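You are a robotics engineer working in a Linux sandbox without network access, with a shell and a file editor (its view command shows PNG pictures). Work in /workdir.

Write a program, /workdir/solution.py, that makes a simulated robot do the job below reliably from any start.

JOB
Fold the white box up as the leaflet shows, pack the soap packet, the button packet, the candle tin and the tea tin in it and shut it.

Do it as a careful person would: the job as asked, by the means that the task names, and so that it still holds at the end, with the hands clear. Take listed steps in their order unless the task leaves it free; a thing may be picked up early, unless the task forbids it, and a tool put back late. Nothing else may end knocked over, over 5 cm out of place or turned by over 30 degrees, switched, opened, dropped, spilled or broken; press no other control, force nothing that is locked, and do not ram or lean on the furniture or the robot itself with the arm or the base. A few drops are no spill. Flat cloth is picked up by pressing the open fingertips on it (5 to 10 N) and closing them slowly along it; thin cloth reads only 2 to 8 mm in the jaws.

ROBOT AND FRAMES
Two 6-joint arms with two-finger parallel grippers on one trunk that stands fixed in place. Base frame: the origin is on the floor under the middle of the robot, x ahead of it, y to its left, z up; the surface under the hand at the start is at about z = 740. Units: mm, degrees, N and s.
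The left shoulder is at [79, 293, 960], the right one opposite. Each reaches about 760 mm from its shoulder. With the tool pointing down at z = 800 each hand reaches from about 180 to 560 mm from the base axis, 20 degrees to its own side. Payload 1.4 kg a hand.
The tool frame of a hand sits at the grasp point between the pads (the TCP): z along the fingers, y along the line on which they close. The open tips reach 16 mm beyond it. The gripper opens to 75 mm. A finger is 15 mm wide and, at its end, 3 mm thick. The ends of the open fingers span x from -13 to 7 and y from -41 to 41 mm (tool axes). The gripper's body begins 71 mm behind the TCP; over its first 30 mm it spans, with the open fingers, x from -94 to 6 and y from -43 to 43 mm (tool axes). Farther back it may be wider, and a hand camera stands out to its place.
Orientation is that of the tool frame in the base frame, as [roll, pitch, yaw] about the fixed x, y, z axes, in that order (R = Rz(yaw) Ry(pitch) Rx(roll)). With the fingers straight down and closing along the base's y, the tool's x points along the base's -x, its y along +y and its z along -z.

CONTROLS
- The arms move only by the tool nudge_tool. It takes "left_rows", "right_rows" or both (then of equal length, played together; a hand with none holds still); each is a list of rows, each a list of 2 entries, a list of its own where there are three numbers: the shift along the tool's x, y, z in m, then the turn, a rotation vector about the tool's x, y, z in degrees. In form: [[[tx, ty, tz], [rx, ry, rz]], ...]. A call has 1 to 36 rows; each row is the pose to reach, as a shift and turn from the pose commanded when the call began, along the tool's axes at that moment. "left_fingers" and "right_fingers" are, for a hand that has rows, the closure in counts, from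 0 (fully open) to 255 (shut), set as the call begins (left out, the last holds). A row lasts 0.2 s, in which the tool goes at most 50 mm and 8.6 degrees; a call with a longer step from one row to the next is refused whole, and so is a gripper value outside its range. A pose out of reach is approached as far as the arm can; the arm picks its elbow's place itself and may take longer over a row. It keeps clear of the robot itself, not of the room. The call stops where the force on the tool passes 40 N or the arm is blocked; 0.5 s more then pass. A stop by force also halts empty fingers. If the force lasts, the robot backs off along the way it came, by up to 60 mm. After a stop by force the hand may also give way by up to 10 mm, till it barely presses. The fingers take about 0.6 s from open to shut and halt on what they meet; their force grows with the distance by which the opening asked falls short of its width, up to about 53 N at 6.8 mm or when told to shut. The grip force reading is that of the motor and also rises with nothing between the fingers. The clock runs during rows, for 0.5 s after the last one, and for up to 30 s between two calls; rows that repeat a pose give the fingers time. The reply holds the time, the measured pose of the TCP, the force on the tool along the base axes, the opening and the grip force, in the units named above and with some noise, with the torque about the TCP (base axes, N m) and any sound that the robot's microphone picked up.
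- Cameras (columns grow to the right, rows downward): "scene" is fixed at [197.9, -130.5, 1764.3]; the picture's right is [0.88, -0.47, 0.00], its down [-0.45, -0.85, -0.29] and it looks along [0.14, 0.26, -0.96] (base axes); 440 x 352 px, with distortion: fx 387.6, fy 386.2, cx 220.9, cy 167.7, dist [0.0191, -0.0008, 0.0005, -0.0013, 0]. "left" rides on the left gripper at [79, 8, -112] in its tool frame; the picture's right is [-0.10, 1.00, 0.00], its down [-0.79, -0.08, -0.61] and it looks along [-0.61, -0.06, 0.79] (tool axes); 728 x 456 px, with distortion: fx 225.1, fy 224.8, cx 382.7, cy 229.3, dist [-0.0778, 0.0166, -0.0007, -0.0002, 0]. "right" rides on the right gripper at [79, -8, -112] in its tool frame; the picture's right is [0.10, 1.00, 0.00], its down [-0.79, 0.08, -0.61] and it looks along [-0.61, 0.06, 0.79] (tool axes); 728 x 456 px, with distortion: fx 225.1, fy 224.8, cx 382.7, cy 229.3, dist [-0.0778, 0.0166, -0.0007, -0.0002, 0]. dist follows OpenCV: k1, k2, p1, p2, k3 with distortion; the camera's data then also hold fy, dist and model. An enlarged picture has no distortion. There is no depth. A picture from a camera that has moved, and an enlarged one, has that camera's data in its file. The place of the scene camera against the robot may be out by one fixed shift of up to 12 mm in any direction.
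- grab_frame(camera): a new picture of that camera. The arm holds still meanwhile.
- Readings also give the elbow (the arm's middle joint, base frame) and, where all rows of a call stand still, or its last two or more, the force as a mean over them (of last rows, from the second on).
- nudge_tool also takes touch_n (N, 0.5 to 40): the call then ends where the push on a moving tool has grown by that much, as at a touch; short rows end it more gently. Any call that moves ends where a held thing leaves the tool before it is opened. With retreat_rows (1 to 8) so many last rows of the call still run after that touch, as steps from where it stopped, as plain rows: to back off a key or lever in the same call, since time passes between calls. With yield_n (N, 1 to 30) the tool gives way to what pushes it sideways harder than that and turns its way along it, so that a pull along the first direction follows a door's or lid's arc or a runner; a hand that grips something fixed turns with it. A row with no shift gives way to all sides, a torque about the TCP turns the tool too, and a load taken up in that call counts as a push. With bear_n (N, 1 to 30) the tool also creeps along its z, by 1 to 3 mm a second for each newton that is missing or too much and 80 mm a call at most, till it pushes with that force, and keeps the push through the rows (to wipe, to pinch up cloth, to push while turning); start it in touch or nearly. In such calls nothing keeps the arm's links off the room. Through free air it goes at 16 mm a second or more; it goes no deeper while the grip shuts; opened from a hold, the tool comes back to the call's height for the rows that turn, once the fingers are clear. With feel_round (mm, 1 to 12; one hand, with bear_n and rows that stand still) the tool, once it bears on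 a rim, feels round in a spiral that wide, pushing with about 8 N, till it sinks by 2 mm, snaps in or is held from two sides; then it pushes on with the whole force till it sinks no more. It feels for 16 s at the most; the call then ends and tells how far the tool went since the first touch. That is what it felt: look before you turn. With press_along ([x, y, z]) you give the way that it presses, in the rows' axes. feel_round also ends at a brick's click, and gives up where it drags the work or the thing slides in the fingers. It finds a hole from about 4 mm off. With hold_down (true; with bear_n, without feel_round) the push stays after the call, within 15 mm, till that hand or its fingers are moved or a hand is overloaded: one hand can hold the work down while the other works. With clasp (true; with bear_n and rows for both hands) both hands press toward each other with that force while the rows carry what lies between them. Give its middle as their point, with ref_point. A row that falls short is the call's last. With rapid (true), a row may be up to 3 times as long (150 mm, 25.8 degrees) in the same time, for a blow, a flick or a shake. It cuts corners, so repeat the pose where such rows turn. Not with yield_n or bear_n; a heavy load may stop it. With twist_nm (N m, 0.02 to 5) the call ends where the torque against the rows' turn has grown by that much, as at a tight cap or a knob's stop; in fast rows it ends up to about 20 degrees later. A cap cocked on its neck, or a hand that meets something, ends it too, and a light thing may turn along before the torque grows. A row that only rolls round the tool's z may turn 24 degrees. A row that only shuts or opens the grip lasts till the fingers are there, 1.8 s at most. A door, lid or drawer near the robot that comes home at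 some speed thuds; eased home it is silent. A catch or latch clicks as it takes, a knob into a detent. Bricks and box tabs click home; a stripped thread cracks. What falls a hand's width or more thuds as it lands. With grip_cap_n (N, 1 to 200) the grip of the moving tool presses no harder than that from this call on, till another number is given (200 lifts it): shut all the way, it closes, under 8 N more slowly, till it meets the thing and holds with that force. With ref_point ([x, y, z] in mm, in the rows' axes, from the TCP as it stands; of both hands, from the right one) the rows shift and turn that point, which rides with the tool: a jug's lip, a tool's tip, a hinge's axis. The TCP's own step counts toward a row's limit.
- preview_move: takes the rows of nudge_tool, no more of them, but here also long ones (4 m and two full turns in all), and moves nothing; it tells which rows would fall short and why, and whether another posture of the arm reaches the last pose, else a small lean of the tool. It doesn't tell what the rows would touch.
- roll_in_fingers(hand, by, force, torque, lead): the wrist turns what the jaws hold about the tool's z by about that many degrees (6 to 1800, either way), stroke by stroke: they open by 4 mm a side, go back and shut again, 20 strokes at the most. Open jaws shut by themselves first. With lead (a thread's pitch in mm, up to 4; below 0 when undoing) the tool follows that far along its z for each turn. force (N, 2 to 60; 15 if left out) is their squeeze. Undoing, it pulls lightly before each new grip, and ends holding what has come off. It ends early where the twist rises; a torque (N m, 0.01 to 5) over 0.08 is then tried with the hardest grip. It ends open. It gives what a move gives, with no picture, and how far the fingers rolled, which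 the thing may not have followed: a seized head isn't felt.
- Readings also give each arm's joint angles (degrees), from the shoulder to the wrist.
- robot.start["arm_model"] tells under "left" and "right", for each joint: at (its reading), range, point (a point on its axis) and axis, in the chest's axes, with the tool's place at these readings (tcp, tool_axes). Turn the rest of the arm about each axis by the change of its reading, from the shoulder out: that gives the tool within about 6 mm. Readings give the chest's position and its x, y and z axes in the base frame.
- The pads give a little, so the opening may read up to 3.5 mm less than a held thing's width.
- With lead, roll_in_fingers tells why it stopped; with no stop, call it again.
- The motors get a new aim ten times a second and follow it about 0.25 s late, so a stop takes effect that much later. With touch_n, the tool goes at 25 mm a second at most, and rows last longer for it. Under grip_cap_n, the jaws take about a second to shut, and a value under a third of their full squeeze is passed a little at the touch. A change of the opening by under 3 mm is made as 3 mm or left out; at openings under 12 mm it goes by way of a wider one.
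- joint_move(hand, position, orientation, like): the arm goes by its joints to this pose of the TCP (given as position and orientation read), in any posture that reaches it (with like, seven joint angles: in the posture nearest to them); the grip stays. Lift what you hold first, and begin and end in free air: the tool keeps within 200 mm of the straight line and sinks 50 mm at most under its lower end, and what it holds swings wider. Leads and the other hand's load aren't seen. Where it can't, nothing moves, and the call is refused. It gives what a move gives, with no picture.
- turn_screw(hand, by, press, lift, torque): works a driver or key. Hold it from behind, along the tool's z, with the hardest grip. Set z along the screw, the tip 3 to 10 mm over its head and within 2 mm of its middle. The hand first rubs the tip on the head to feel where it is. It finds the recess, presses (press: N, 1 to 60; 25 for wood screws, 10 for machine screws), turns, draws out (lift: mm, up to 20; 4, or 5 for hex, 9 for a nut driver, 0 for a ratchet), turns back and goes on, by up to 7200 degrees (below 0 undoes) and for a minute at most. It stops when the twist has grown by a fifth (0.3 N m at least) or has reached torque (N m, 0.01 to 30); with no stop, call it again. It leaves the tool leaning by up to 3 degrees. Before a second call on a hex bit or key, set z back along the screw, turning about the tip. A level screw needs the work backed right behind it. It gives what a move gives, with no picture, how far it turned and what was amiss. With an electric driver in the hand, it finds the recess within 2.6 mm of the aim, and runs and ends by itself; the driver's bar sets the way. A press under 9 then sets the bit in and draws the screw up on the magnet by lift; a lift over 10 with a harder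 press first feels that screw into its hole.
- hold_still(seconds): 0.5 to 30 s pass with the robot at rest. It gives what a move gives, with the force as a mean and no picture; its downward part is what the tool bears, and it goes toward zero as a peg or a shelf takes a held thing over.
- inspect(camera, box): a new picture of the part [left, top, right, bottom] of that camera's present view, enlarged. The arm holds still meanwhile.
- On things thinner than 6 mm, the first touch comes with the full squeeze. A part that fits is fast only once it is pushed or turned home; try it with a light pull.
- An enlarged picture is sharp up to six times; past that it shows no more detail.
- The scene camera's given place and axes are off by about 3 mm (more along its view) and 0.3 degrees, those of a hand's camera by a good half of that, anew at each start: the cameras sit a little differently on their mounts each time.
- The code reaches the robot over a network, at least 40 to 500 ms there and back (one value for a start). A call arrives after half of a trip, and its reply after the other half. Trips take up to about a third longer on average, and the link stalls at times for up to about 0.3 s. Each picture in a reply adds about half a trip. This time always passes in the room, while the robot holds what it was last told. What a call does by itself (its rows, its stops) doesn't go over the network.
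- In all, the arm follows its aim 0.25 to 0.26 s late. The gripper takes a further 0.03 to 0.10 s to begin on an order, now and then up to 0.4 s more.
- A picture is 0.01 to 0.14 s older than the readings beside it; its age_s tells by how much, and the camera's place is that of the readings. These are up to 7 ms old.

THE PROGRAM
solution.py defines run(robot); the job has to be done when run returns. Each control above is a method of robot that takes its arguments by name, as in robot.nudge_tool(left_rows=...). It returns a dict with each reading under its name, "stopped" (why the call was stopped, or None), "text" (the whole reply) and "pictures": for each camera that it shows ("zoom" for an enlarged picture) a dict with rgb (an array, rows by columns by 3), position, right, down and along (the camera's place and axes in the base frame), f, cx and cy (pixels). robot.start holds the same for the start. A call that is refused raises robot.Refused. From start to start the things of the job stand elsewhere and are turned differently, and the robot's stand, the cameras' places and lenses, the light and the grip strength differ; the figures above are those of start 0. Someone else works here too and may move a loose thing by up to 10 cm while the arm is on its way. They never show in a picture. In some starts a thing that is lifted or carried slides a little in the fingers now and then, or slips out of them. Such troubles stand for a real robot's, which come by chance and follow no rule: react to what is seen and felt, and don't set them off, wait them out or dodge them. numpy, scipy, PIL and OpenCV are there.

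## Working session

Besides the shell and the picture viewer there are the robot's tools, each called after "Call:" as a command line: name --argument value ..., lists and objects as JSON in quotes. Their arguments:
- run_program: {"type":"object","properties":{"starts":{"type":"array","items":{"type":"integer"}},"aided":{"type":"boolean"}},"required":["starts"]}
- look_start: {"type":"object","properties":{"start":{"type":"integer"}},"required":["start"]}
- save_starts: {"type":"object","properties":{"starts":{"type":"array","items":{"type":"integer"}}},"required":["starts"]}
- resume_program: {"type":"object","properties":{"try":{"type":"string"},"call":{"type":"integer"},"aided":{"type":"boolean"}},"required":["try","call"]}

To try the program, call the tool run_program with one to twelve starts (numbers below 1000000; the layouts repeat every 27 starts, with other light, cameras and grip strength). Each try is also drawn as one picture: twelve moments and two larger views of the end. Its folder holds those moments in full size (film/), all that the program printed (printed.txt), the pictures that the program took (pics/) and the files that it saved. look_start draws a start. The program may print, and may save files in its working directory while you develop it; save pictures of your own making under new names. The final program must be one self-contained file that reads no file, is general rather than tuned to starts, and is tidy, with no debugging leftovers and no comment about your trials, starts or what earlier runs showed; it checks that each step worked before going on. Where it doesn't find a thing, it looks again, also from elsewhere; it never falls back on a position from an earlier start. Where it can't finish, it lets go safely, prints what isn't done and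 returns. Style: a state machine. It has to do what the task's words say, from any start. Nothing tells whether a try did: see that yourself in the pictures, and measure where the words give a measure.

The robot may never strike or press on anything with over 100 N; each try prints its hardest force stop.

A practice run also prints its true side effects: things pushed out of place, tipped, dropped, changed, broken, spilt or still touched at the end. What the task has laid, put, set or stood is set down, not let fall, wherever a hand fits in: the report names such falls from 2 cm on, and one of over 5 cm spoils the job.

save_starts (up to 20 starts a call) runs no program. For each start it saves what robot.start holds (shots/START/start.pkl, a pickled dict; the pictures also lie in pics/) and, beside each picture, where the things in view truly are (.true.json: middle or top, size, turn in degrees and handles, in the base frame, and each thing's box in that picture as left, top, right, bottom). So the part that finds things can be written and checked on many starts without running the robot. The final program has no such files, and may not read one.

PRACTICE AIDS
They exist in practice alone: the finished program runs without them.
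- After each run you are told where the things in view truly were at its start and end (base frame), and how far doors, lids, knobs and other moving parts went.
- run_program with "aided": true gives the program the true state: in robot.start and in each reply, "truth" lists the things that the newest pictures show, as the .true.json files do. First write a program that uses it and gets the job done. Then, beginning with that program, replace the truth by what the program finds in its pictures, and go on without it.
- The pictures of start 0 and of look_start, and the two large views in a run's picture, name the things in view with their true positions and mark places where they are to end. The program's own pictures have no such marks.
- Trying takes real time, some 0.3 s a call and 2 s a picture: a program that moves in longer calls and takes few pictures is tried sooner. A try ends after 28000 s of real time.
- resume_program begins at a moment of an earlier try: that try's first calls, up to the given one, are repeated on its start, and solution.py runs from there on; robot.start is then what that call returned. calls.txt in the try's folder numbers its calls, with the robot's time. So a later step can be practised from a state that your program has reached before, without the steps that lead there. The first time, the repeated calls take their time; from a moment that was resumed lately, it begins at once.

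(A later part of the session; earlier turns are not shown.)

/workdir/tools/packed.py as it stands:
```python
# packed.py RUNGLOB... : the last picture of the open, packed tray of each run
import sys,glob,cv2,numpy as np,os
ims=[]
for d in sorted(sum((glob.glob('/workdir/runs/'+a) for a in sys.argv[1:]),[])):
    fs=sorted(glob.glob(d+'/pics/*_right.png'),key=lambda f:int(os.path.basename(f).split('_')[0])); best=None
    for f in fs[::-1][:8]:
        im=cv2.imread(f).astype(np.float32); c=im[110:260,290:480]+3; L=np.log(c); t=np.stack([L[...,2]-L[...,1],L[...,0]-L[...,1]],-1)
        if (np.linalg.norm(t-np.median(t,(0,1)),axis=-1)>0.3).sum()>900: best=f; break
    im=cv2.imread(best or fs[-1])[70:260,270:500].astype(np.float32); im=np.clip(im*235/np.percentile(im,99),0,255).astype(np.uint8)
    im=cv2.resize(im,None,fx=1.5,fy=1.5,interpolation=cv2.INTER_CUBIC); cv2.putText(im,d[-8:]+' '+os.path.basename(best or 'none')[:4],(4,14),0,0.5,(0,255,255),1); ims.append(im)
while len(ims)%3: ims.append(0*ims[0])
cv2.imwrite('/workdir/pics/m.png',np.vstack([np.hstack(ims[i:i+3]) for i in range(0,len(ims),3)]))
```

```bash
cd /workdir; python3 tools/packed.py '077_*'; grep -n "joint_move" runs/077_start303/calls.txt; grep -n "def raise_front" -A 75 src/fold.py
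```

```text
535:535 728.5 s joint_move
536:536 729.6 s joint_move
301:    def raise_front(self):
302-        """Stand the front wall up and bend the inner wall over its top, so that both creases take a set."""
303-        crease = Crease(self.box, 'front')
304-        crease.depth = 99.5
305-        finger = self.facing('right', crease, 48, 30)
306-        if self.box.angles['front'] < 12:
307-            self.slip_under(finger, crease, 30, (118, 86), 'left', self.wall_grip('left', 20, -180), 21)
308-            self.hold(self.upright('left', 28), (22, 25, 2), 16)
309-        else:
310-            below = crease.at(max(self.box.angles['front'] - 20, 5), 88)
311-            self.lead(finger, [below + [-45, 0, 70]], 30)
312-            self.hold(self.upright('left', 28), (22, 25, 2), 16)
313-            self.lead(finger, [below + [-35, 0, 0], below], speed=80)
314-        if self.swing(finger, crease, 96, 90) < 80:
315-            raise Failure('the front wall did not come up')
316-        rim = Crease(self.box.folded({'front': 92}), 'rim')
317-        for steps in (((16, 45, 3.2, -1.6), (33, 45, 3.4, -3.2)), ((52, 44, 2.4, -4.8), (70, 42, 1.0, -5.5), (86, 40, 0.0, -6.0))):
318-            self.push(finger, [rim.at(a, r, 1.5) for a, r, _, _ in steps], [(u, 0, w) for _, _, u, w in steps])
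319-        self.rig.wait(1.5)
320-        back = [self.inner_wall(90, 58, 8, 34), self.inner_wall(70, 48, 5, 34), self.inner_wall(42, 38, 3, 34, 8)]
321-        self.lead(finger, back + [back[-1] + [-14, 0, 35]], speed=80)
322-        self.lift_off('left')
323-
324-    def stand_wall(self, crease, gap):
325-        """Hold the floor and push the front wall up, by its inner wall unless that is bent too far; gives the hand's lean."""
326-        now = self.box.angles
327-        if now['rim'] + now['inner'] < 58:
328-            lean, opening, forces = 22, gap, [(1.3, 0, -0.8), (1.8, 0, -2)]
329-            finger = self.facing('right', crease, lean, gap, -1)
330-            way = [self.inner_wall(min(now['front'], 70) - 8, now['rim'] - 3, now['inner'] - 3, 37, 12)]
331-            way += [self.inner_wall(front, max(rim, now['rim']), max(8, now['inner']), 37) for front, rim in ((70, 40), (88, 46))]
332-        else:
333-            lean, opening, forces = 50, 75, [2.0 * crease.onward(70), 4.0 * X]
334-            finger = self.facing('right', crease, lean, opening)
335-            way = [crease.at(angle, radius) for angle, radius in ((max(now['front'] - 20, 20), 32), (70, 34), (89, 36))]
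336-        self.lead(finger, [way[0] + [-25, 0, 45]], opening, grip_cap_n=200)
337-        self.hold(self.upright('left', 32), (25, 25, 2), 16)
338-        self.lead(finger, way[:1], speed=80)
339-        self.push(finger, way[1:], forces)
340-        if opening != gap:
341-            self.push(self.facing('right', crease, lean, gap), way[-1:], forces[-1], gap=gap)
342-        return lean
343-
344-    def roll_inner_wall(self):
345-        """Ride the inner wall down with one finger, while the other comes down outside, and shut them on the double wall."""
346-        crease, gap, hinge, radius = Crease(self.box, 'front'), 44.0, np.array([-69, 0, 48]), 36.0
347-        steep, down = self.stand_wall(crease, gap), 4.0
348-        finger = self.facing('right', crease, steep, gap, -1)
349-
350-        def polar():
351-            u, _, w = self.where(finger) - hinge
352-            return np.degrees(np.arctan2(u, w)), np.hypot(u, w)
353-
354-        angle, reach = polar()
355-        for _ in range(18):
356-            goal = angle + 16
357-            if down > 12:
358-                # The ears are caught under the inner wall. They slip back when it is eased and the front wall leans out.
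359-                hinge[0], down = -77, 2.0
360-                angle, reach = polar()
361-                goal = angle - 16
362-            finger = self.facing('right', crease, min(steep, np.interp(goal, (41, 71, 131), (52, 31, 6))), gap, -1)
363-            inward = np.interp(goal, (56, 90), (1.5, 0)) + np.clip(0.3 * (radius - reach), -2.5, 0)
364-            self.push(finger, [hinge + turn(goal * Y) @ (radius * Z)], (inward, 0, -down))
365-            angle, reach = polar()
366-            down = max(2.0 * (angle < goal - 8) - self.force(finger)[2], 3)
367-            if angle > 126:
368-                self.latch(crease, finger)
369-                break
370-        both = Finger('right', finger.axes)
371-        here = self.where(both) * [1, 0, 1]
372-        self.lead(both, [here + Z])
373-        self.lead(both, [here + 10 * Z], 75, grip_cap_n=200, dwell=3)
374-        self.lead(both, [(-80, 0, 100)], speed=100)
375-        self.lift_off('left')
376-
```

View /workdir/pics/m.png

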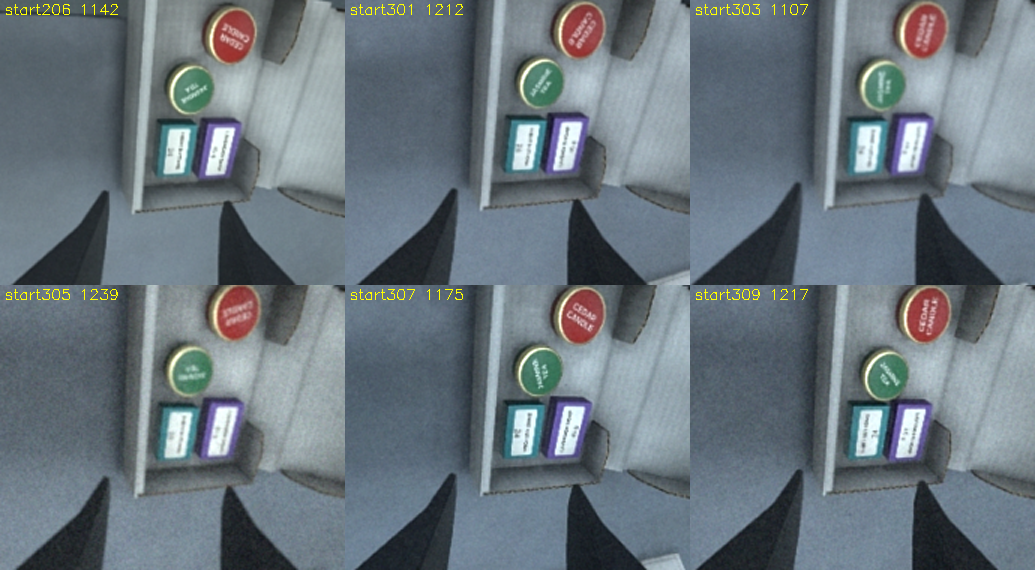

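```bash
cd /workdir && sed -n '440,545p' runs/077_start303/calls.txt | grep -v preview | cut -c1-150; grep -n "def latch" -A 50 src/fold.py
```

```text
440 611.0 s nudge_tool
442 613.1 s nudge_tool
444 615.8 s nudge_tool
446 617.8 s nudge_tool
448 620.0 s nudge_tool
450 621.6 s nudge_tool
452 626.2 s nudge_tool
454 628.4 s nudge_tool
456 630.7 s nudge_tool
458 633.0 s nudge_tool
460 635.4 s nudge_tool
462 637.8 s nudge_tool
464 640.2 s nudge_tool
466 642.4 s nudge_tool
468 644.8 s nudge_tool
470 647.0 s nudge_tool
472 649.2 s nudge_tool
474 652.1 s nudge_tool
475 654.6 s hold_still
477 658.4 s nudge_tool
479 661.3 s nudge_tool
481 664.1 s nudge_tool
482 664.7 s grab_frame
483 665.3 s grab_frame
485 668.8 s nudge_tool
487 671.6 s nudge_tool
489 673.9 s nudge_tool
491 676.4 s nudge_tool
493 678.5 s nudge_tool
495 682.5 s nudge_tool
497 684.7 s nudge_tool
499 686.7 s nudge_tool
501 688.7 s nudge_tool
503 690.6 s nudge_tool
505 692.8 s nudge_tool
507 694.7 s nudge_tool
509 696.7 s nudge_tool
511 698.8 s nudge_tool
513 700.8 s nudge_tool
515 703.0 s nudge_tool
517 705.2 s nudge_tool
519 708.7 s nudge_tool
520 710.2 s hold_still
522 712.7 s nudge_tool
524 715.4 s nudge_tool
526 717.9 s nudge_tool
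528 719.4 s nudge_tool
530 722.0 s nudge_tool
532 724.6 s nudge_tool
534 727.3 s nudge_tool
535 728.5 s joint_move
536 729.6 s joint_move
538 732.9 s nudge_tool
539 733.4 s grab_frame
540 734.0 s grab_frame
542 737.5 s nudge_tool
543 737.9 s grab_frame
544 738.6 s grab_frame
377:    def latch(self, crease, inner):
378-        """Squeeze the double wall shut. Tilting the hand lifts the tabs over the floor; sliding it down rubs them into the slots."""
379-        def both(lean):
380-            return Finger('right', self.facing('right', crease, lean, 0).axes)
381-
382-        wall = [(-64, 0, 13)]
383-        self.push(Finger('right', both(0).axes, inner.tip), [(-41, 0, 13)], (-2, 0, -4))
384-        for opening, lean, force in ((None, 6, 19), (15, 9, 21), (15, 6, 24)):
385-            self.lead(both(-2), wall, opening, speed=25, dwell=2)
386-            self.lead(both(-2), wall, 0, grip_cap_n=35, dwell=5)
387-            self.rig.jaws('right')
388-            self.push(both(lean), wall, 2 * Z, spin=15, dwell=3)
389-            self.push(both(-4), wall, 2 * Z, spin=15, dwell=3)
390-            if self.arms['right'].gap < 13:
391-                self.push(both(0), wall, -force * Z, grip_cap_n=force / 2, dwell=5)
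392-            if 'click' in self.rig.heard:
393-                return
394-            self.lead(both(0), [self.where(both(0)) * [1, 0, 1] + Z])
395-
396-    def press_rim(self, v, force):
397-        """Press on the top of the front wall, which drives the inner wall's tabs into their slots."""
398-        self.hold(self.upright('right', -2, yaw=90), (-61, v, 49.5), force)
399-        self.rig.wait(4)
400-        self.lift_off('right', 45)
401-
402-    def raise_lid(self):
403-        """Stand the back wall up with the lid on it, so that its crease takes a set."""
404-        crease = Crease(self.box, 'back')
405-        crease.depth = 175.0
406-        finger = self.facing('left', crease, 50, 75)
407-        beyond_flap = 193 + 40 * max(np.cos(np.radians(self.box.angles['flap'])), 0)
408-        self.slip_under(finger, crease, 75, (beyond_flap, 160), 'right', self.wall_grip('right', 35, 0), 25)
409-        self.hold(self.upright('right', 32), (0, 0, 2), 18)
410-        angle = self.swing(finger, crease, 98, 160, force=1.0)
411-        self.rig.wait(5)
412-        away = crease.point + 230 * crease.out + 90 * Z
413-        self.lead(finger, [crease.at(a, 160) for a in np.linspace(angle, min(angle, 28), 6)] + [away], speed=100)
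414-        self.lift_off('right', 90)
415-
416-    def bring_lid_over(self, pusher, radius):
417-        """Hold the tray by its front wall, and push the lid, so far from its crease, till it hangs over the tray."""
418-        now, holder = self.box.angles, self.upright('right', 50)
419-        self.lead(pusher, [(300, 0, 190)], 0, grip_cap_n=200)
420-        self.hold(holder, (-65, 0, 50), 12)
421-        start = min(now['back'], 80) - 10
422-        hinge = Crease(self.box.folded({'back': start}), 'lid')
423-        self.lead(pusher, [hinge.at(now['lid'], radius + 22, 45), hinge.at(now['lid'], radius, 14)])
424-        hinges = [Crease(self.box.folded({'back': back}), 'lid') for back in np.linspace(start + 15, 90, 4)]
425-        lids = np.linspace(min(now['lid'], 50), 58, 5)[1:]
426-        if radius > 50:
427-            rising = [f * hinge.onward(now['lid']) for f, hinge in zip((0.3, 0.5, 0.8, 1.2), hinges)]
```

Call:
run_program --starts '[315,316,317,319,322,324]'

```text
start 315: the program ran to its end; ended at 1342 s after 1186 calls; force stops 0; side effects: none; picture: runs/078_start315/film.png
truly, at the start (base frame, mm): white box middle [328.0, -56.0, 741.0], turned -87.0 degrees; soap packet middle [395.0, 312.0, 749.0], turned 117.0 degrees; white box inside top [330.0, -56.0, 743.0], turned -87.0 degrees; button packet middle [270.0, -318.0, 749.0], turned 110.0 degrees; candle tin middle [224.0, 164.0, 750.0], turned -71.0 degrees; tea tin middle [352.0, -272.0, 750.0], turned 58.0 degrees; white box left front ear middle [227.0, 59.0, 741.0], turned to -0.0 degrees (shut 90.0, open 0.0); white box left side middle [321.0, 64.0, 741.0], turned to 0.0 degrees (shut 90.0, open 0.0); white box front wall middle [235.0, -61.0, 741.0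], turned to -0.0 degrees (shut 90.0, open 0.0); white box wall top middle [208.0, -62.0, 741.0], turned to -0.0 degrees (shut 90.0, open 0.0); white box inner wall middle [182.0, -64.0, 741.0], turned to -0.0 degrees (shut 90.0, open 0.0); white box left back ear middle [413.0, 69.0, 741.0], turned to 0.0 degrees (shut 90.0, open 0.0); white box right side middle [335.0, -176.0, 741.0], turned to 0.0 degrees (shut 90.0, open 0.0); white box right front ear middle [240.0, -181.0, 741.0], turned to -0.0 degrees (shut 90.0, open 0.0); white box back wall middle [421.0, -51.0, 741.0], turned to -0.0 degrees (shut 90.0, open 0.0); white box right back ear middle [427.0, -170.0, 741.0], turned to 0.0 degrees (shut 90.0, open 0.0)
truly, at the end (base frame, mm): white box middle [326.0, -64.0, 741.0], turned -1.0 degrees; white box inside top [326.0, -62.0, 743.0], turned -1.0 degrees; white box wall top middle [325.0, -130.0, 788.0], turned to 90.8 degrees (shut 90.0, open 0.0); white box front wall middle [325.0, -133.0, 765.0], turned to 89.4 degrees (shut 90.0, open 0.0); white box inner wall middle [325.0, -126.0, 765.0], turned to 88.4 degrees (shut 90.0, open 0.0); white box lid flap middle [325.0, -122.0, 769.0], turned to 86.9 degrees (shut 90.0, open 0.0); white box left front ear middle [257.0, -129.0, 765.0], turned to 89.6 degrees (shut 90.0, open 0.0); white box lid middle [326.0, -57.0, 789.0], turned to 92.6 degrees (shut 90.0, open 0.0); white box right lid wing middle [418.0, -61.0, 771.0], turned to 90.5 degrees (shut 90.0, open 0.0); white box right side middle [422.0, -65.0, 765.0], turned to 90.0 degrees (shut 90.0, open 0.0); white box left lid wing middle [234.0, -58.0, 771.0], turned to 91.2 degrees (shut 90.0, open 0.0); white box left side middle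 [229.0, -63.0, 765.0], turned to 89.3 degrees (shut 90.0, open 0.0); white box back wall middle [327.0, 6.0, 765.0], turned to 87.3 degrees (shut 90.0, open 0.0); white box left back ear middle [256.0, 3.0, 765.0], turned to 89.4 degrees (shut 90.0, open 0.0); orange t-shirt middle [381.0, -581.0, 766.0], its own corners (two of the hem, then the upper outer ends) [[401.0, -581.0, 741.0], [345.0, -543.0, 741.0], [310.0, -519.0, 745.0], [472.0, -619.0, 741.0]], the middle of its top edge [332.0, -477.0, 741.0], 24% lying open
truly, parts that move: white box left front ear turns from 90 (shut) to 0 (open) degrees: -0 at the start, -2 to 144.9 on the way, 89.6 at the end; white box left side turns from 90 (shut) to 0 (open) degrees: 0 at the start, 0 to 135.3 on the way, 89.3 at the end; white box front wall turns from 90 (shut) to 0 (open) degrees: -0 at the start, -0 to 94.1 on the way, 89.4 at the end; white box wall top turns from 90 (shut) to 0 (open) degrees: -0 at the start, -0 to 97.7 on the way, 90.8 at the end; white box inner wall turns from 90 (shut) to 0 (open) degrees: -0 at the start, -0 to 108.1 on the way, 88.4 at the end; white box left back ear turns from 90 (shut) to 0 (open) degrees: 0 at the start, -2 to 159.3 on the way, 89.4 at the end; white box right side turns from 90 (shut) to 0 (open) degrees: 0 at the start, 0 to 134.9 on the way, 90 at the end; white box right front ear turns from 90 (shut) to 0 (open) degrees: -0 at the start, -1.4 to 144.7 on the way, 89.6 at the end
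Trouble while trying to fold the sides up: the candle tin is no longer under the hand
The box is folded, packed and shut.

start 316: the program ran to its end; ended at 80 s after 96 calls; force stops 0; side effects: none; picture: runs/078_start316/film.png
truly, at the start (base frame, mm): white box middle [395.0, 145.0, 741.0], turned -74.0 degrees; soap packet middle [430.0, 430.0, 749.0], turned 178.0 degrees; white box inside top [397.0, 145.0, 743.0], turned -74.0 degrees; button packet middle [519.0, -52.0, 749.0], turned -47.0 degrees; candle tin middle [307.0, 334.0, 750.0], turned -110.0 degrees; tea tin middle [292.0, -70.0, 750.0], turned -144.0 degrees; white box right front ear middle [336.0, 3.0, 741.0], turned to -0.0 degrees (shut 90.0, open 0.0); white box inner wall middle [254.0, 105.0, 741.0], turned to -0.0 degrees (shut 90.0, open 0.0); white box wall top middle [280.0, 112.0, 741.0], turned to -0.0 degrees (shut 90.0, open 0.0); white box front wall middle [306.0, 120.0, 741.0], turned to -0.0 degrees (shut 90.0, open 0.0); white box left front ear middle [271.0, 235.0, 741.0], turned to -0.0 degrees (shut 90.0, open 0.0); white box left side middle [363.0, 260.0, 741.0], turned to 0.0 degrees (shut 90.0, open 0.0); white box right side middle [427.0, 29.0, 741.0], turned to 0.0 degrees (shut 90.0, open 0.0); white box left back ear middle [451.0, 285.0, 741.0], turned to 0.0 degrees (shut 90.0, open 0.0); white box right back ear middle [516.0, 54.0, 741.0], turned to 0.0 degrees (shut 90.0, open 0.0); white box back wall middle [484.0, 169.0, 741.0], turned to -0.0 degrees (shut 90.0, open 0.0)
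truly, at the end (base frame, mm): white box middle [395.0, 145.0, 741.0], turned -74.0 degrees; soap packet middle [430.0, 430.0, 749.0], turned 178.0 degrees; white box inside top [397.0, 145.0, 743.0], turned -74.0 degrees; button packet middle [523.0, -117.0, 749.0], turned -46.0 degrees; candle tin middle [307.0, 334.0, 750.0], turned -110.0 degrees; tea tin middle [292.0, -70.0, 750.0], turned -144.0 degrees; white box right back ear middle [516.0, 54.0, 741.0], turned to 0.0 degrees (shut 90.0, open 0.0); white box right side middle [427.0, 29.0, 741.0], turned to 0.0 degrees (shut 90.0, open 0.0); white box left side middle [363.0, 260.0, 741.0], turned to 0.0 degrees (shut 90.0, open 0.0); white box left front ear middle [271.0, 235.0, 741.0], turned to -0.0 degrees (shut 90.0, open 0.0); white box right lid wing middle [601.0, 88.0, 741.0], turned to 0.0 degrees (shut 90.0, open 0.0); white box right front ear middle [336.0, 3.0, 741.0], turned to -0.0 degrees (shut 90.0, open 0.0); white box left back ear middle [451.0, 285.0, 741.0], turned to 0.0 degrees (shut 90.0, open 0.0); white box front wall middle [306.0, 120.0, 741.0], turned to -0.0 degrees (shut 90.0, open 0.0); white box back wall middle [484.0, 169.0, 741.0], turned to -0.0 degrees (shut 90.0, open 0.0); white box wall top middle [280.0, 112.0, 741.0], turned to -0.0 degrees (shut 90.0, open 0.0)
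truly, parts that move: white box right front ear turns from 90 (shut) to 0 (open) degrees: -0 at the start, -0 to -0 on the way, -0 at the end; white box inner wall turns from 90 (shut) to 0 (open) degrees: -0 at the start, -0 to -0 on the way, -0 at the end; white box wall top turns from 90 (shut) to 0 (open) degrees: -0 at the start, -0 to -0 on the way, -0 at the end; white box front wall turns from 90 (shut) to 0 (open) degrees: -0 at the start, -0 to -0 on the way, -0 at the end; white box left front ear turns from 90 (shut) to 0 (open) degrees: -0 at the start, -0 to -0 on the way, -0 at the end; white box left side turns from 90 (shut) to 0 (open) degrees: 0 at the start, 0 to 0 on the way, 0 at the end; white box right side turns from 90 (shut) to 0 (open) degrees: 0 at the start, 0 to 0 on the way, 0 at the end; white box left back ear turns from 90 (shut) to 0 (open) degrees: 0 at the start, 0 to 0 on the way, 0 at the end
Trouble while trying to fold the sides up: the button packet has moved
Trouble while trying to fold the sides up: the right hand cannot reach [500. -39. 857.]
Trouble while backing off: the right hand cannot reach [506. -44. 892.]
Trouble while trying to fold the sides up: the right hand cannot reach [500. -40. 856.]
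Trouble while backing off: the right hand cannot reach [505. -45. 888.]
Trouble while trying to fold the sides up: the right hand cannot reach [499. -41. 853.]
Trouble while backing off: the right hand cannot reach [505. -46. 887.]
Trouble while trying to fold the sides up: the right hand cannot reach [499. -42. 852.]
Trouble while backing off: the right hand cannot reach [505. -45. 887.]
Trouble while trying to fold the sides up: the right hand cannot reach [499. -42. 852.]
Trouble while backing off: the right hand cannot reach [505. -46. 887.]
Trouble while trying to fold the sides up: the right hand cannot reach [499. -42. 852.]
Trouble while backing off: the right hand cannot reach [504. -46. 887.]
Trouble while trying to fold the sides up: the right hand cannot reach [499. -42. 852.]
Trouble while backing off: the right hand cannot reach [504. -46. 887.]
Trouble while trying to fold the sides up: the right hand cannot reach [499. -42. 853.]
Trouble while backing off: the right hand cannot reach [505. -46. 887.]
Not done: fold the sides up; fold the ears in; fold the front wall and roll the inner wall in; press the tabs home; fold the lid's wings; fold the lid's flap; raise the lid; pack the things; shut the box

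start 317: the program ran to its end; ended at 1271 s after 1138 calls; force stops 0; side effects: none; picture: runs/078_start317/film.png
truly, at the start (base frame, mm): white box middle [367.0, -48.0, 741.0], turned -92.0 degrees; soap packet middle [405.0, 237.0, 749.0], turned 151.0 degrees; white box inside top [369.0, -48.0, 743.0], turned -92.0 degrees; button packet middle [279.0, -283.0, 749.0], turned 14.0 degrees; candle tin middle [323.0, 162.0, 750.0], turned -76.0 degrees; tea tin middle [466.0, -270.0, 750.0], turned -94.0 degrees; white box right side middle [363.0, -168.0, 741.0], turned to 0.0 degrees (shut 90.0, open 0.0); white box right front ear middle [268.0, -165.0, 741.0], turned to -0.0 degrees (shut 90.0, open 0.0); white box right back ear middle [455.0, -171.0, 741.0], turned to 0.0 degrees (shut 90.0, open 0.0); white box left front ear middle [277.0, 75.0, 741.0], turned to -0.0 degrees (shut 90.0, open 0.0); white box front wall middle [275.0, -45.0, 741.0], turned to -0.0 degrees (shut 90.0, open 0.0); white box back wall middle [460.0, -52.0, 741.0], turned to -0.0 degrees (shut 90.0, open 0.0); white box wall top middle [248.0, -44.0, 741.0], turned to -0.0 degrees (shut 90.0, open 0.0); white box left side middle [372.0, 72.0, 741.0], turned to 0.0 degrees (shut 90.0, open 0.0); white box inner wall middle [221.0, -43.0, 741.0], turned to -0.0 degrees (shut 90.0, open 0.0); white box right lid wing middle [546.0, -164.0, 741.0], turned to 0.0 degrees (shut 90.0, open 0.0)
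truly, at the end (base frame, mm): white box inside top [325.0, -57.0, 743.0], turned 0.0 degrees; white box wall top middle [324.0, -125.0, 789.0], turned to 86.0 degrees (shut 90.0, open 0.0); white box front wall middle [324.0, -128.0, 765.0], turned to 89.4 degrees (shut 90.0, open 0.0); white box inner wall middle [324.0, -121.0, 766.0], turned to 93.1 degrees (shut 90.0, open 0.0); white box lid flap middle [324.0, -117.0, 770.0], turned to 87.1 degrees (shut 90.0, open 0.0); white box left front ear middle [257.0, -124.0, 765.0], turned to 89.6 degrees (shut 90.0, open 0.0); white box lid middle [325.0, -52.0, 789.0], turned to 92.5 degrees (shut 90.0, open 0.0); white box left lid wing middle [233.0, -54.0, 771.0], turned to 90.6 degrees (shut 90.0, open 0.0); white box left side middle [228.0, -58.0, 765.0], turned to 89.2 degrees (shut 90.0, open 0.0); white box right side middle [421.0, -60.0, 765.0], turned to 89.4 degrees (shut 90.0, open 0.0); white box back wall middle [325.0, 11.0, 765.0], turned to 87.3 degrees (shut 90.0, open 0.0); white box left back ear middle [255.0, 8.0, 765.0], turned to 89.4 degrees (shut 90.0, open 0.0); orange t-shirt middle [431.0, -581.0, 766.0], its own corners (two of the hem, then the upper outer ends) [[451.0, -581.0, 741.0], [395.0, -543.0, 741.0], [360.0, -519.0, 745.0], [522.0, -619.0, 741.0]], the middle of its top edge [382.0, -477.0, 741.0], 24% lying open
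truly, parts that move: white box right side turns from 90 (shut) to 0 (open) degrees: 0 at the start, 0 to 134.2 on the way, 89.4 at the end; white box right front ear turns from 90 (shut) to 0 (open) degrees: -0 at the start, -0.3 to 119.9 on the way, 89.6 at the end; white box right back ear turns from 90 (shut) to 0 (open) degrees: 0 at the start, -0.2 to 159.8 on the way, 90 at the end; white box left front ear turns from 90 (shut) to 0 (open) degrees: -0 at the start, -1.4 to 146.2 on the way, 89.6 at the end; white box front wall turns from 90 (shut) to 0 (open) degrees: -0 at the start, -0 to 93.6 on the way, 89.4 at the end; white box back wall turns from 90 (shut) to 0 (open) degrees: -0 at the start, -0.7 to 90.5 on the way, 87.3 at the end; white box wall top turns from 90 (shut) to 0 (open) degrees: -0 at the start, -0.1 to 97.1 on the way, 86 at the end; white box left side turns from 90 (shut) to 0 (open) degrees: 0 at the start, 0 to 135 on the way, 89.2 at the end
The box is folded, packed and shut.

start 319: the program ran to its end; ended at 435 s after 443 calls; force stops 0; side effects: none; picture: runs/078_start319/film.png
truly, at the start (base frame, mm): white box middle [294.0, -42.0, 741.0], turned -70.0 degrees; soap packet middle [391.0, 289.0, 749.0], turned -54.0 degrees; white box inside top [295.0, -42.0, 743.0], turned -70.0 degrees; button packet middle [218.0, -352.0, 749.0], turned -41.0 degrees; candle tin middle [346.0, 207.0, 750.0], turned -20.0 degrees; tea tin middle [397.0, -235.0, 750.0], turned -39.0 degrees; white box left back ear middle [340.0, 102.0, 741.0], turned to 0.0 degrees (shut 90.0, open 0.0); white box left side middle [253.0, 71.0, 741.0], turned to 0.0 degrees (shut 90.0, open 0.0); white box left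 lid wing middle [429.0, 124.0, 741.0], turned to 0.0 degrees (shut 90.0, open 0.0); white box back wall middle [381.0, -10.0, 741.0], turned to -0.0 degrees (shut 90.0, open 0.0); white box right front ear middle [246.0, -187.0, 741.0], turned to -0.0 degrees (shut 90.0, open 0.0); white box right side middle [335.0, -155.0, 741.0], turned to 0.0 degrees (shut 90.0, open 0.0); white box left front ear middle [164.0, 38.0, 741.0], turned to -0.0 degrees (shut 90.0, open 0.0); white box lid middle [463.0, 20.0, 741.0], turned to -0.0 degrees (shut 90.0, open 0.0); white box front wall middle [207.0, -74.0, 741.0], turned to -0.0 degrees (shut 90.0, open 0.0); white box wall top middle [181.0, -83.0, 741.0], turned to -0.0 degrees (shut 90.0, open 0.0)
truly, at the end (base frame, mm): white box middle [311.0, -3.0, 742.0], turned -87.0 degrees; soap packet middle [390.0, 340.0, 749.0], turned -1.0 degrees; white box inside top [313.0, -3.0, 743.0], turned -87.0 degrees; button packet middle [218.0, -352.0, 749.0], turned -41.0 degrees; candle tin middle [294.0, 342.0, 750.0], turned -21.0 degrees; tea tin middle [440.0, -244.0, 750.0], turned -39.0 degrees; white box right side middle [317.0, -103.0, 765.0], turned to 80.7 degrees (shut 90.0, open 0.0); white box left side middle [305.0, 97.0, 765.0], turned to 80.5 degrees (shut 90.0, open 0.0); white box left back ear middle [371.0, 75.0, 769.0], turned to 92.1 degrees (shut 90.0, open 0.0); white box right back ear middle [409.0, -98.0, 765.0], turned to -1.0 degrees (shut 90.0, open 0.0); white box right front ear middle [222.0, -109.0, 765.0], turned to -1.0 degrees (shut 90.0, open 0.0); white box left front ear middle [221.0, 72.0, 768.0], turned to 46.1 degrees (shut 90.0, open 0.0); white box back wall middle [404.0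, 2.0, 742.0], turned to -0.0 degrees (shut 90.0, open 0.0); white box front wall middle [218.0, -8.0, 742.0], turned to 0.0 degrees (shut 90.0, open 0.0); white box left lid wing middle [488.0, 117.0, 742.0], turned to 0.0 degrees (shut 90.0, open 0.0); white box wall top middle [191.0, -10.0, 742.0], turned to -0.0 degrees (shut 90.0, open 0.0)
truly, parts that move: white box left back ear turns from 90 (shut) to 0 (open) degrees: 0 at the start, -2.3 to 160 on the way, 92.1 at the end; white box left side turns from 90 (shut) to 0 (open) degrees: 0 at the start, 0 to 135.5 on the way, 80.5 at the end; white box left lid wing turns from 90 (shut) to 0 (open) degrees: 0 at the start, 0 to 0 on the way, 0 at the end; white box back wall turns from 90 (shut) to 0 (open) degrees: -0 at the start, -0 to -0 on the way, -0 at the end; white box right front ear turns from 90 (shut) to 0 (open) degrees: -0 at the start, -4.3 to -0 on the way, -1 at the end; white box right side turns from 90 (shut) to 0 (open) degrees: 0 at the start, 0 to 136.5 on the way, 80.7 at the end; white box left front ear turns from 90 (shut) to 0 (open) degrees: -0 at the start, -2.3 to 89.4 on the way, 46.1 at the end; white box lid turns from 90 (shut) to 0 (open) degrees: -0 at the start, -0 to -0 on the way, -0 at the end
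Trouble while trying to fold the ears in: left hand would fall short: row 4, 5 (row 4: the arm would meet the robot's body; short by 12.0 mm and 0.0 degrees; no clear posture reaches the last pose from here; it does with the tool turned by [-2.0, 13.0, -6.0] degrees about the base axes)
Trouble while trying to fold the ears in: left hand would fall short: row 4, 5 (row 4: the arm would meet the robot's body; short by 10.0 mm and 0.0 degrees; no clear posture reaches the last pose from here; it does with the tool turned by [-2.0, 13.0, -6.0] degrees about the base axes)
Trouble while trying to fold the ears in: left hand would fall short: row 4, 5 (row 4: the arm would meet the robot's body; short by 13.0 mm and 0.0 degrees; no clear posture reaches the last pose from here; it does with the tool turned by [-2.0, 13.0, -6.0] degrees about the base axes)
Trouble while trying to fold the ears in: left hand would fall short: row 4, 5 (row 4: the arm would meet the robot's body; short by 11.0 mm and 0.0 degrees; no clear posture reaches the last pose from here; it does with the tool turned by [-2.0, 13.0, -6.0] degrees about the base axes)
Trouble while trying to fold the ears in: could not fold the left front ear in 5 tries
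Not done: fold the ears in; fold the front wall and roll the inner wall in; press the tabs home; fold the lid's wings; fold the lid's flap; raise the lid; pack the things; shut the box

start 322: the program ran to its end; ended at 1089 s after 1105 calls; force stops 0; side effects: none; picture: runs/078_start322/film.png
truly, at the start (base frame, mm): white box middle [382.0, 12.0, 741.0], turned -98.0 degrees; soap packet middle [343.0, 347.0, 749.0], turned 131.0 degrees; white box inside top [384.0, 12.0, 743.0], turned -98.0 degrees; button packet middle [319.0, -233.0, 749.0], turned -5.0 degrees; candle tin middle [355.0, 251.0, 750.0], turned -164.0 degrees; tea tin middle [476.0, -271.0, 750.0], turned -108.0 degrees; white box right front ear middle [272.0, -94.0, 741.0], turned to -0.0 degrees (shut 90.0, open 0.0); white box right side middle [366.0, -107.0, 741.0], turned to 0.0 degrees (shut 90.0, open 0.0); white box left front ear middle [304.0, 144.0, 741.0], turned to -0.0 degrees (shut 90.0, open 0.0); white box left side middle [398.0, 131.0, 741.0], turned to 0.0 degrees (shut 90.0, open 0.0); white box front wall middle [290.0, 24.0, 741.0], turned to -0.0 degrees (shut 90.0, open 0.0); white box wall top middle [263.0, 28.0, 741.0], turned to -0.0 degrees (shut 90.0, open 0.0); white box inner wall middle [237.0, 31.0, 741.0], turned to -0.0 degrees (shut 90.0, open 0.0); white box right back ear middle [458.0, -119.0, 741.0], turned to 0.0 degrees (shut 90.0, open 0.0); white box left back ear middle [489.0, 119.0, 741.0], turned to 0.0 degrees (shut 90.0, open 0.0); white box back wall middle [474.0, 0.0, 741.0], turned to -0.0 degrees (shut 90.0, open 0.0)
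truly, at the end (base frame, mm): white box inside top [323.0, -63.0, 743.0], turned -1.0 degrees; white box wall top middle [321.0, -131.0, 788.0], turned to 91.5 degrees (shut 90.0, open 0.0); white box front wall middle [321.0, -134.0, 765.0], turned to 89.4 degrees (shut 90.0, open 0.0); white box inner wall middle [321.0, -127.0, 765.0], turned to 87.7 degrees (shut 90.0, open 0.0); white box lid flap middle [321.0, -123.0, 769.0], turned to 86.6 degrees (shut 90.0, open 0.0); white box left front ear middle [254.0, -129.0, 765.0], turned to 89.6 degrees (shut 90.0, open 0.0); white box lid middle [323.0, -58.0, 788.0], turned to 92.9 degrees (shut 90.0, open 0.0); white box left lid wing middle [231.0, -59.0, 771.0], turned to 93.0 degrees (shut 90.0, open 0.0); white box left side middle [226.0, -63.0, 765.0], turned to 89.3 degrees (shut 90.0, open 0.0); white box right side middle [419.0, -67.0, 765.0], turned to 89.7 degrees (shut 90.0, open 0.0); white box back wall middle [324.0, 5.0, 765.0], turned to 87.3 degrees (shut 90.0, open 0.0); orange t-shirt middle [482.0, -531.0, 766.0], its own corners (two of the hem, then the upper outer ends) [[501.0, -531.0, 741.0], [445.0, -492.0, 741.0], [410.0, -469.0, 745.0], [572.0, -569.0, 741.0]], the middle of its top edge [432.0, -427.0, 741.0], 24% lying open; white box left back ear middle [254.0, 2.0, 765.0], turned to 89.4 degrees (shut 90.0, open 0.0)
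truly, parts that move: white box right front ear turns from 90 (shut) to 0 (open) degrees: -0 at the start, -1.8 to 144.6 on the way, 89.6 at the end; white box right side turns from 90 (shut) to 0 (open) degrees: 0 at the start, 0 to 135.2 on the way, 89.7 at the end; white box left front ear turns from 90 (shut) to 0 (open) degrees: -0 at the start, -2 to 145.2 on the way, 89.6 at the end; white box left side turns from 90 (shut) to 0 (open) degrees: 0 at the start, 0 to 135.3 on the way, 89.3 at the end; white box front wall turns from 90 (shut) to 0 (open) degrees: -0 at the start, -0 to 93.4 on the way, 89.4 at the end; white box wall top turns from 90 (shut) to 0 (open) degrees: -0 at the start, -0 to 96.6 on the way, 91.5 at the end; white box inner wall turns from 90 (shut) to 0 (open) degrees: -0 at the start, -0 to 107.3 on the way, 87.7 at the end; white box right back ear turns from 90 (shut) to 0 (open) degrees: 0 at the start, -1.8 to 159.2 on the way, 89.4 at the end
The box is folded, packed and shut.

start 324: the program ran to its end; ended at 1194 s after 1195 calls; force stops 0; side effects: none; picture: runs/078_start324/film.png
truly, at the start (base frame, mm): white box middle [374.0, 25.0, 741.0], turned -63.0 degrees; soap packet middle [230.0, 236.0, 749.0], turned 63.0 degrees; white box inside top [375.0, 25.0, 743.0], turned -63.0 degrees; button packet middle [376.0, -193.0, 749.0], turned 106.0 degrees; candle tin middle [347.0, 270.0, 750.0], turned 125.0 degrees; tea tin middle [483.0, -263.0, 750.0], turned -11.0 degrees; white box right front ear middle [343.0, -125.0, 741.0], turned to -0.0 degrees (shut 90.0, open 0.0); white box right side middle [428.0, -82.0, 741.0], turned to 0.0 degrees (shut 90.0, open 0.0); white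 box front wall middle [291.0, -17.0, 741.0], turned to -0.0 degrees (shut 90.0, open 0.0); white box wall top middle [267.0, -29.0, 741.0], turned to -0.0 degrees (shut 90.0, open 0.0); white box inner wall middle [243.0, -41.0, 741.0], turned to -0.0 degrees (shut 90.0, open 0.0); white box left side middle [319.0, 132.0, 741.0], turned to 0.0 degrees (shut 90.0, open 0.0); white box right back ear middle [510.0, -41.0, 741.0], turned to 0.0 degrees (shut 90.0, open 0.0); white box left front ear middle [235.0, 89.0, 741.0], turned to -0.0 degrees (shut 90.0, open 0.0); white box left back ear middle [402.0, 173.0, 741.0], turned to 0.0 degrees (shut 90.0, open 0.0); white box back wall middle [456.0, 67.0, 741.0], turned to -0.0 degrees (shut 90.0, open 0.0)
truly, at the end (base frame, mm): white box inside top [331.0, -60.0, 743.0], turned -1.0 degrees; white box wall top middle [330.0, -127.0, 788.0], turned to 90.7 degrees (shut 90.0, open 0.0); white box front wall middle [330.0, -131.0, 765.0], turned to 89.4 degrees (shut 90.0, open 0.0); white box inner wall middle [330.0, -124.0, 765.0], turned to 88.4 degrees (shut 90.0, open 0.0); white box lid flap middle [330.0, -119.0, 769.0], turned to 86.9 degrees (shut 90.0, open 0.0); white box left front ear middle [262.0, -126.0, 765.0], turned to 89.6 degrees (shut 90.0, open 0.0); white box lid middle [331.0, -54.0, 789.0], turned to 92.6 degrees (shut 90.0, open 0.0); white box right side middle [428.0, -63.0, 765.0], turned to 89.6 degrees (shut 90.0, open 0.0); white box left lid wing middle [239.0, -55.0, 771.0], turned to 89.8 degrees (shut 90.0, open 0.0); white box left side middle [234.0, -59.0, 765.0], turned to 89.2 degrees (shut 90.0, open 0.0); orange t-shirt middle [431.0, -531.0, 766.0], its own corners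 (two of the hem, then the upper outer ends) [[451.0, -531.0, 741.0], [395.0, -493.0, 741.0], [360.0, -469.0, 745.0], [522.0, -569.0, 741.0]], the middle of its top edge [382.0, -427.0, 741.0], 24% lying open; white box back wall middle [332.0, 9.0, 765.0], turned to 87.3 degrees (shut 90.0, open 0.0); white box left back ear middle [262.0, 6.0, 765.0], turned to 89.4 degrees (shut 90.0, open 0.0)
truly, parts that move: white box right front ear turns from 90 (shut) to 0 (open) degrees: -0 at the start, -1.7 to 142.6 on the way, 89.6 at the end; white box right side turns from 90 (shut) to 0 (open) degrees: 0 at the start, 0 to 135.2 on the way, 89.6 at the end; white box front wall turns from 90 (shut) to 0 (open) degrees: -0 at the start, -0 to 96.3 on the way, 89.4 at the end; white box wall top turns from 90 (shut) to 0 (open) degrees: -0 at the start, -0 to 97.6 on the way, 90.7 at the end; white box inner wall turns from 90 (shut) to 0 (open) degrees: -0 at the start, -0 to 108.1 on the way, 88.4 at the end; white box left side turns from 90 (shut) to 0 (open) degrees: 0 at the start, 0 to 134.5 on the way, 89.2 at the end; white box right back ear turns from 90 (shut) to 0 (open) degrees: 0 at the start, -1.7 to 158.4 on the way, 89.4 at the end; white box left front ear turns from 90 (shut) to 0 (open) degrees: -0 at the start, -0.7 to 145.4 on the way, 89.6 at the end
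Trouble while trying to pack the things: the soap packet has moved
The box is folded, packed and shut.
```

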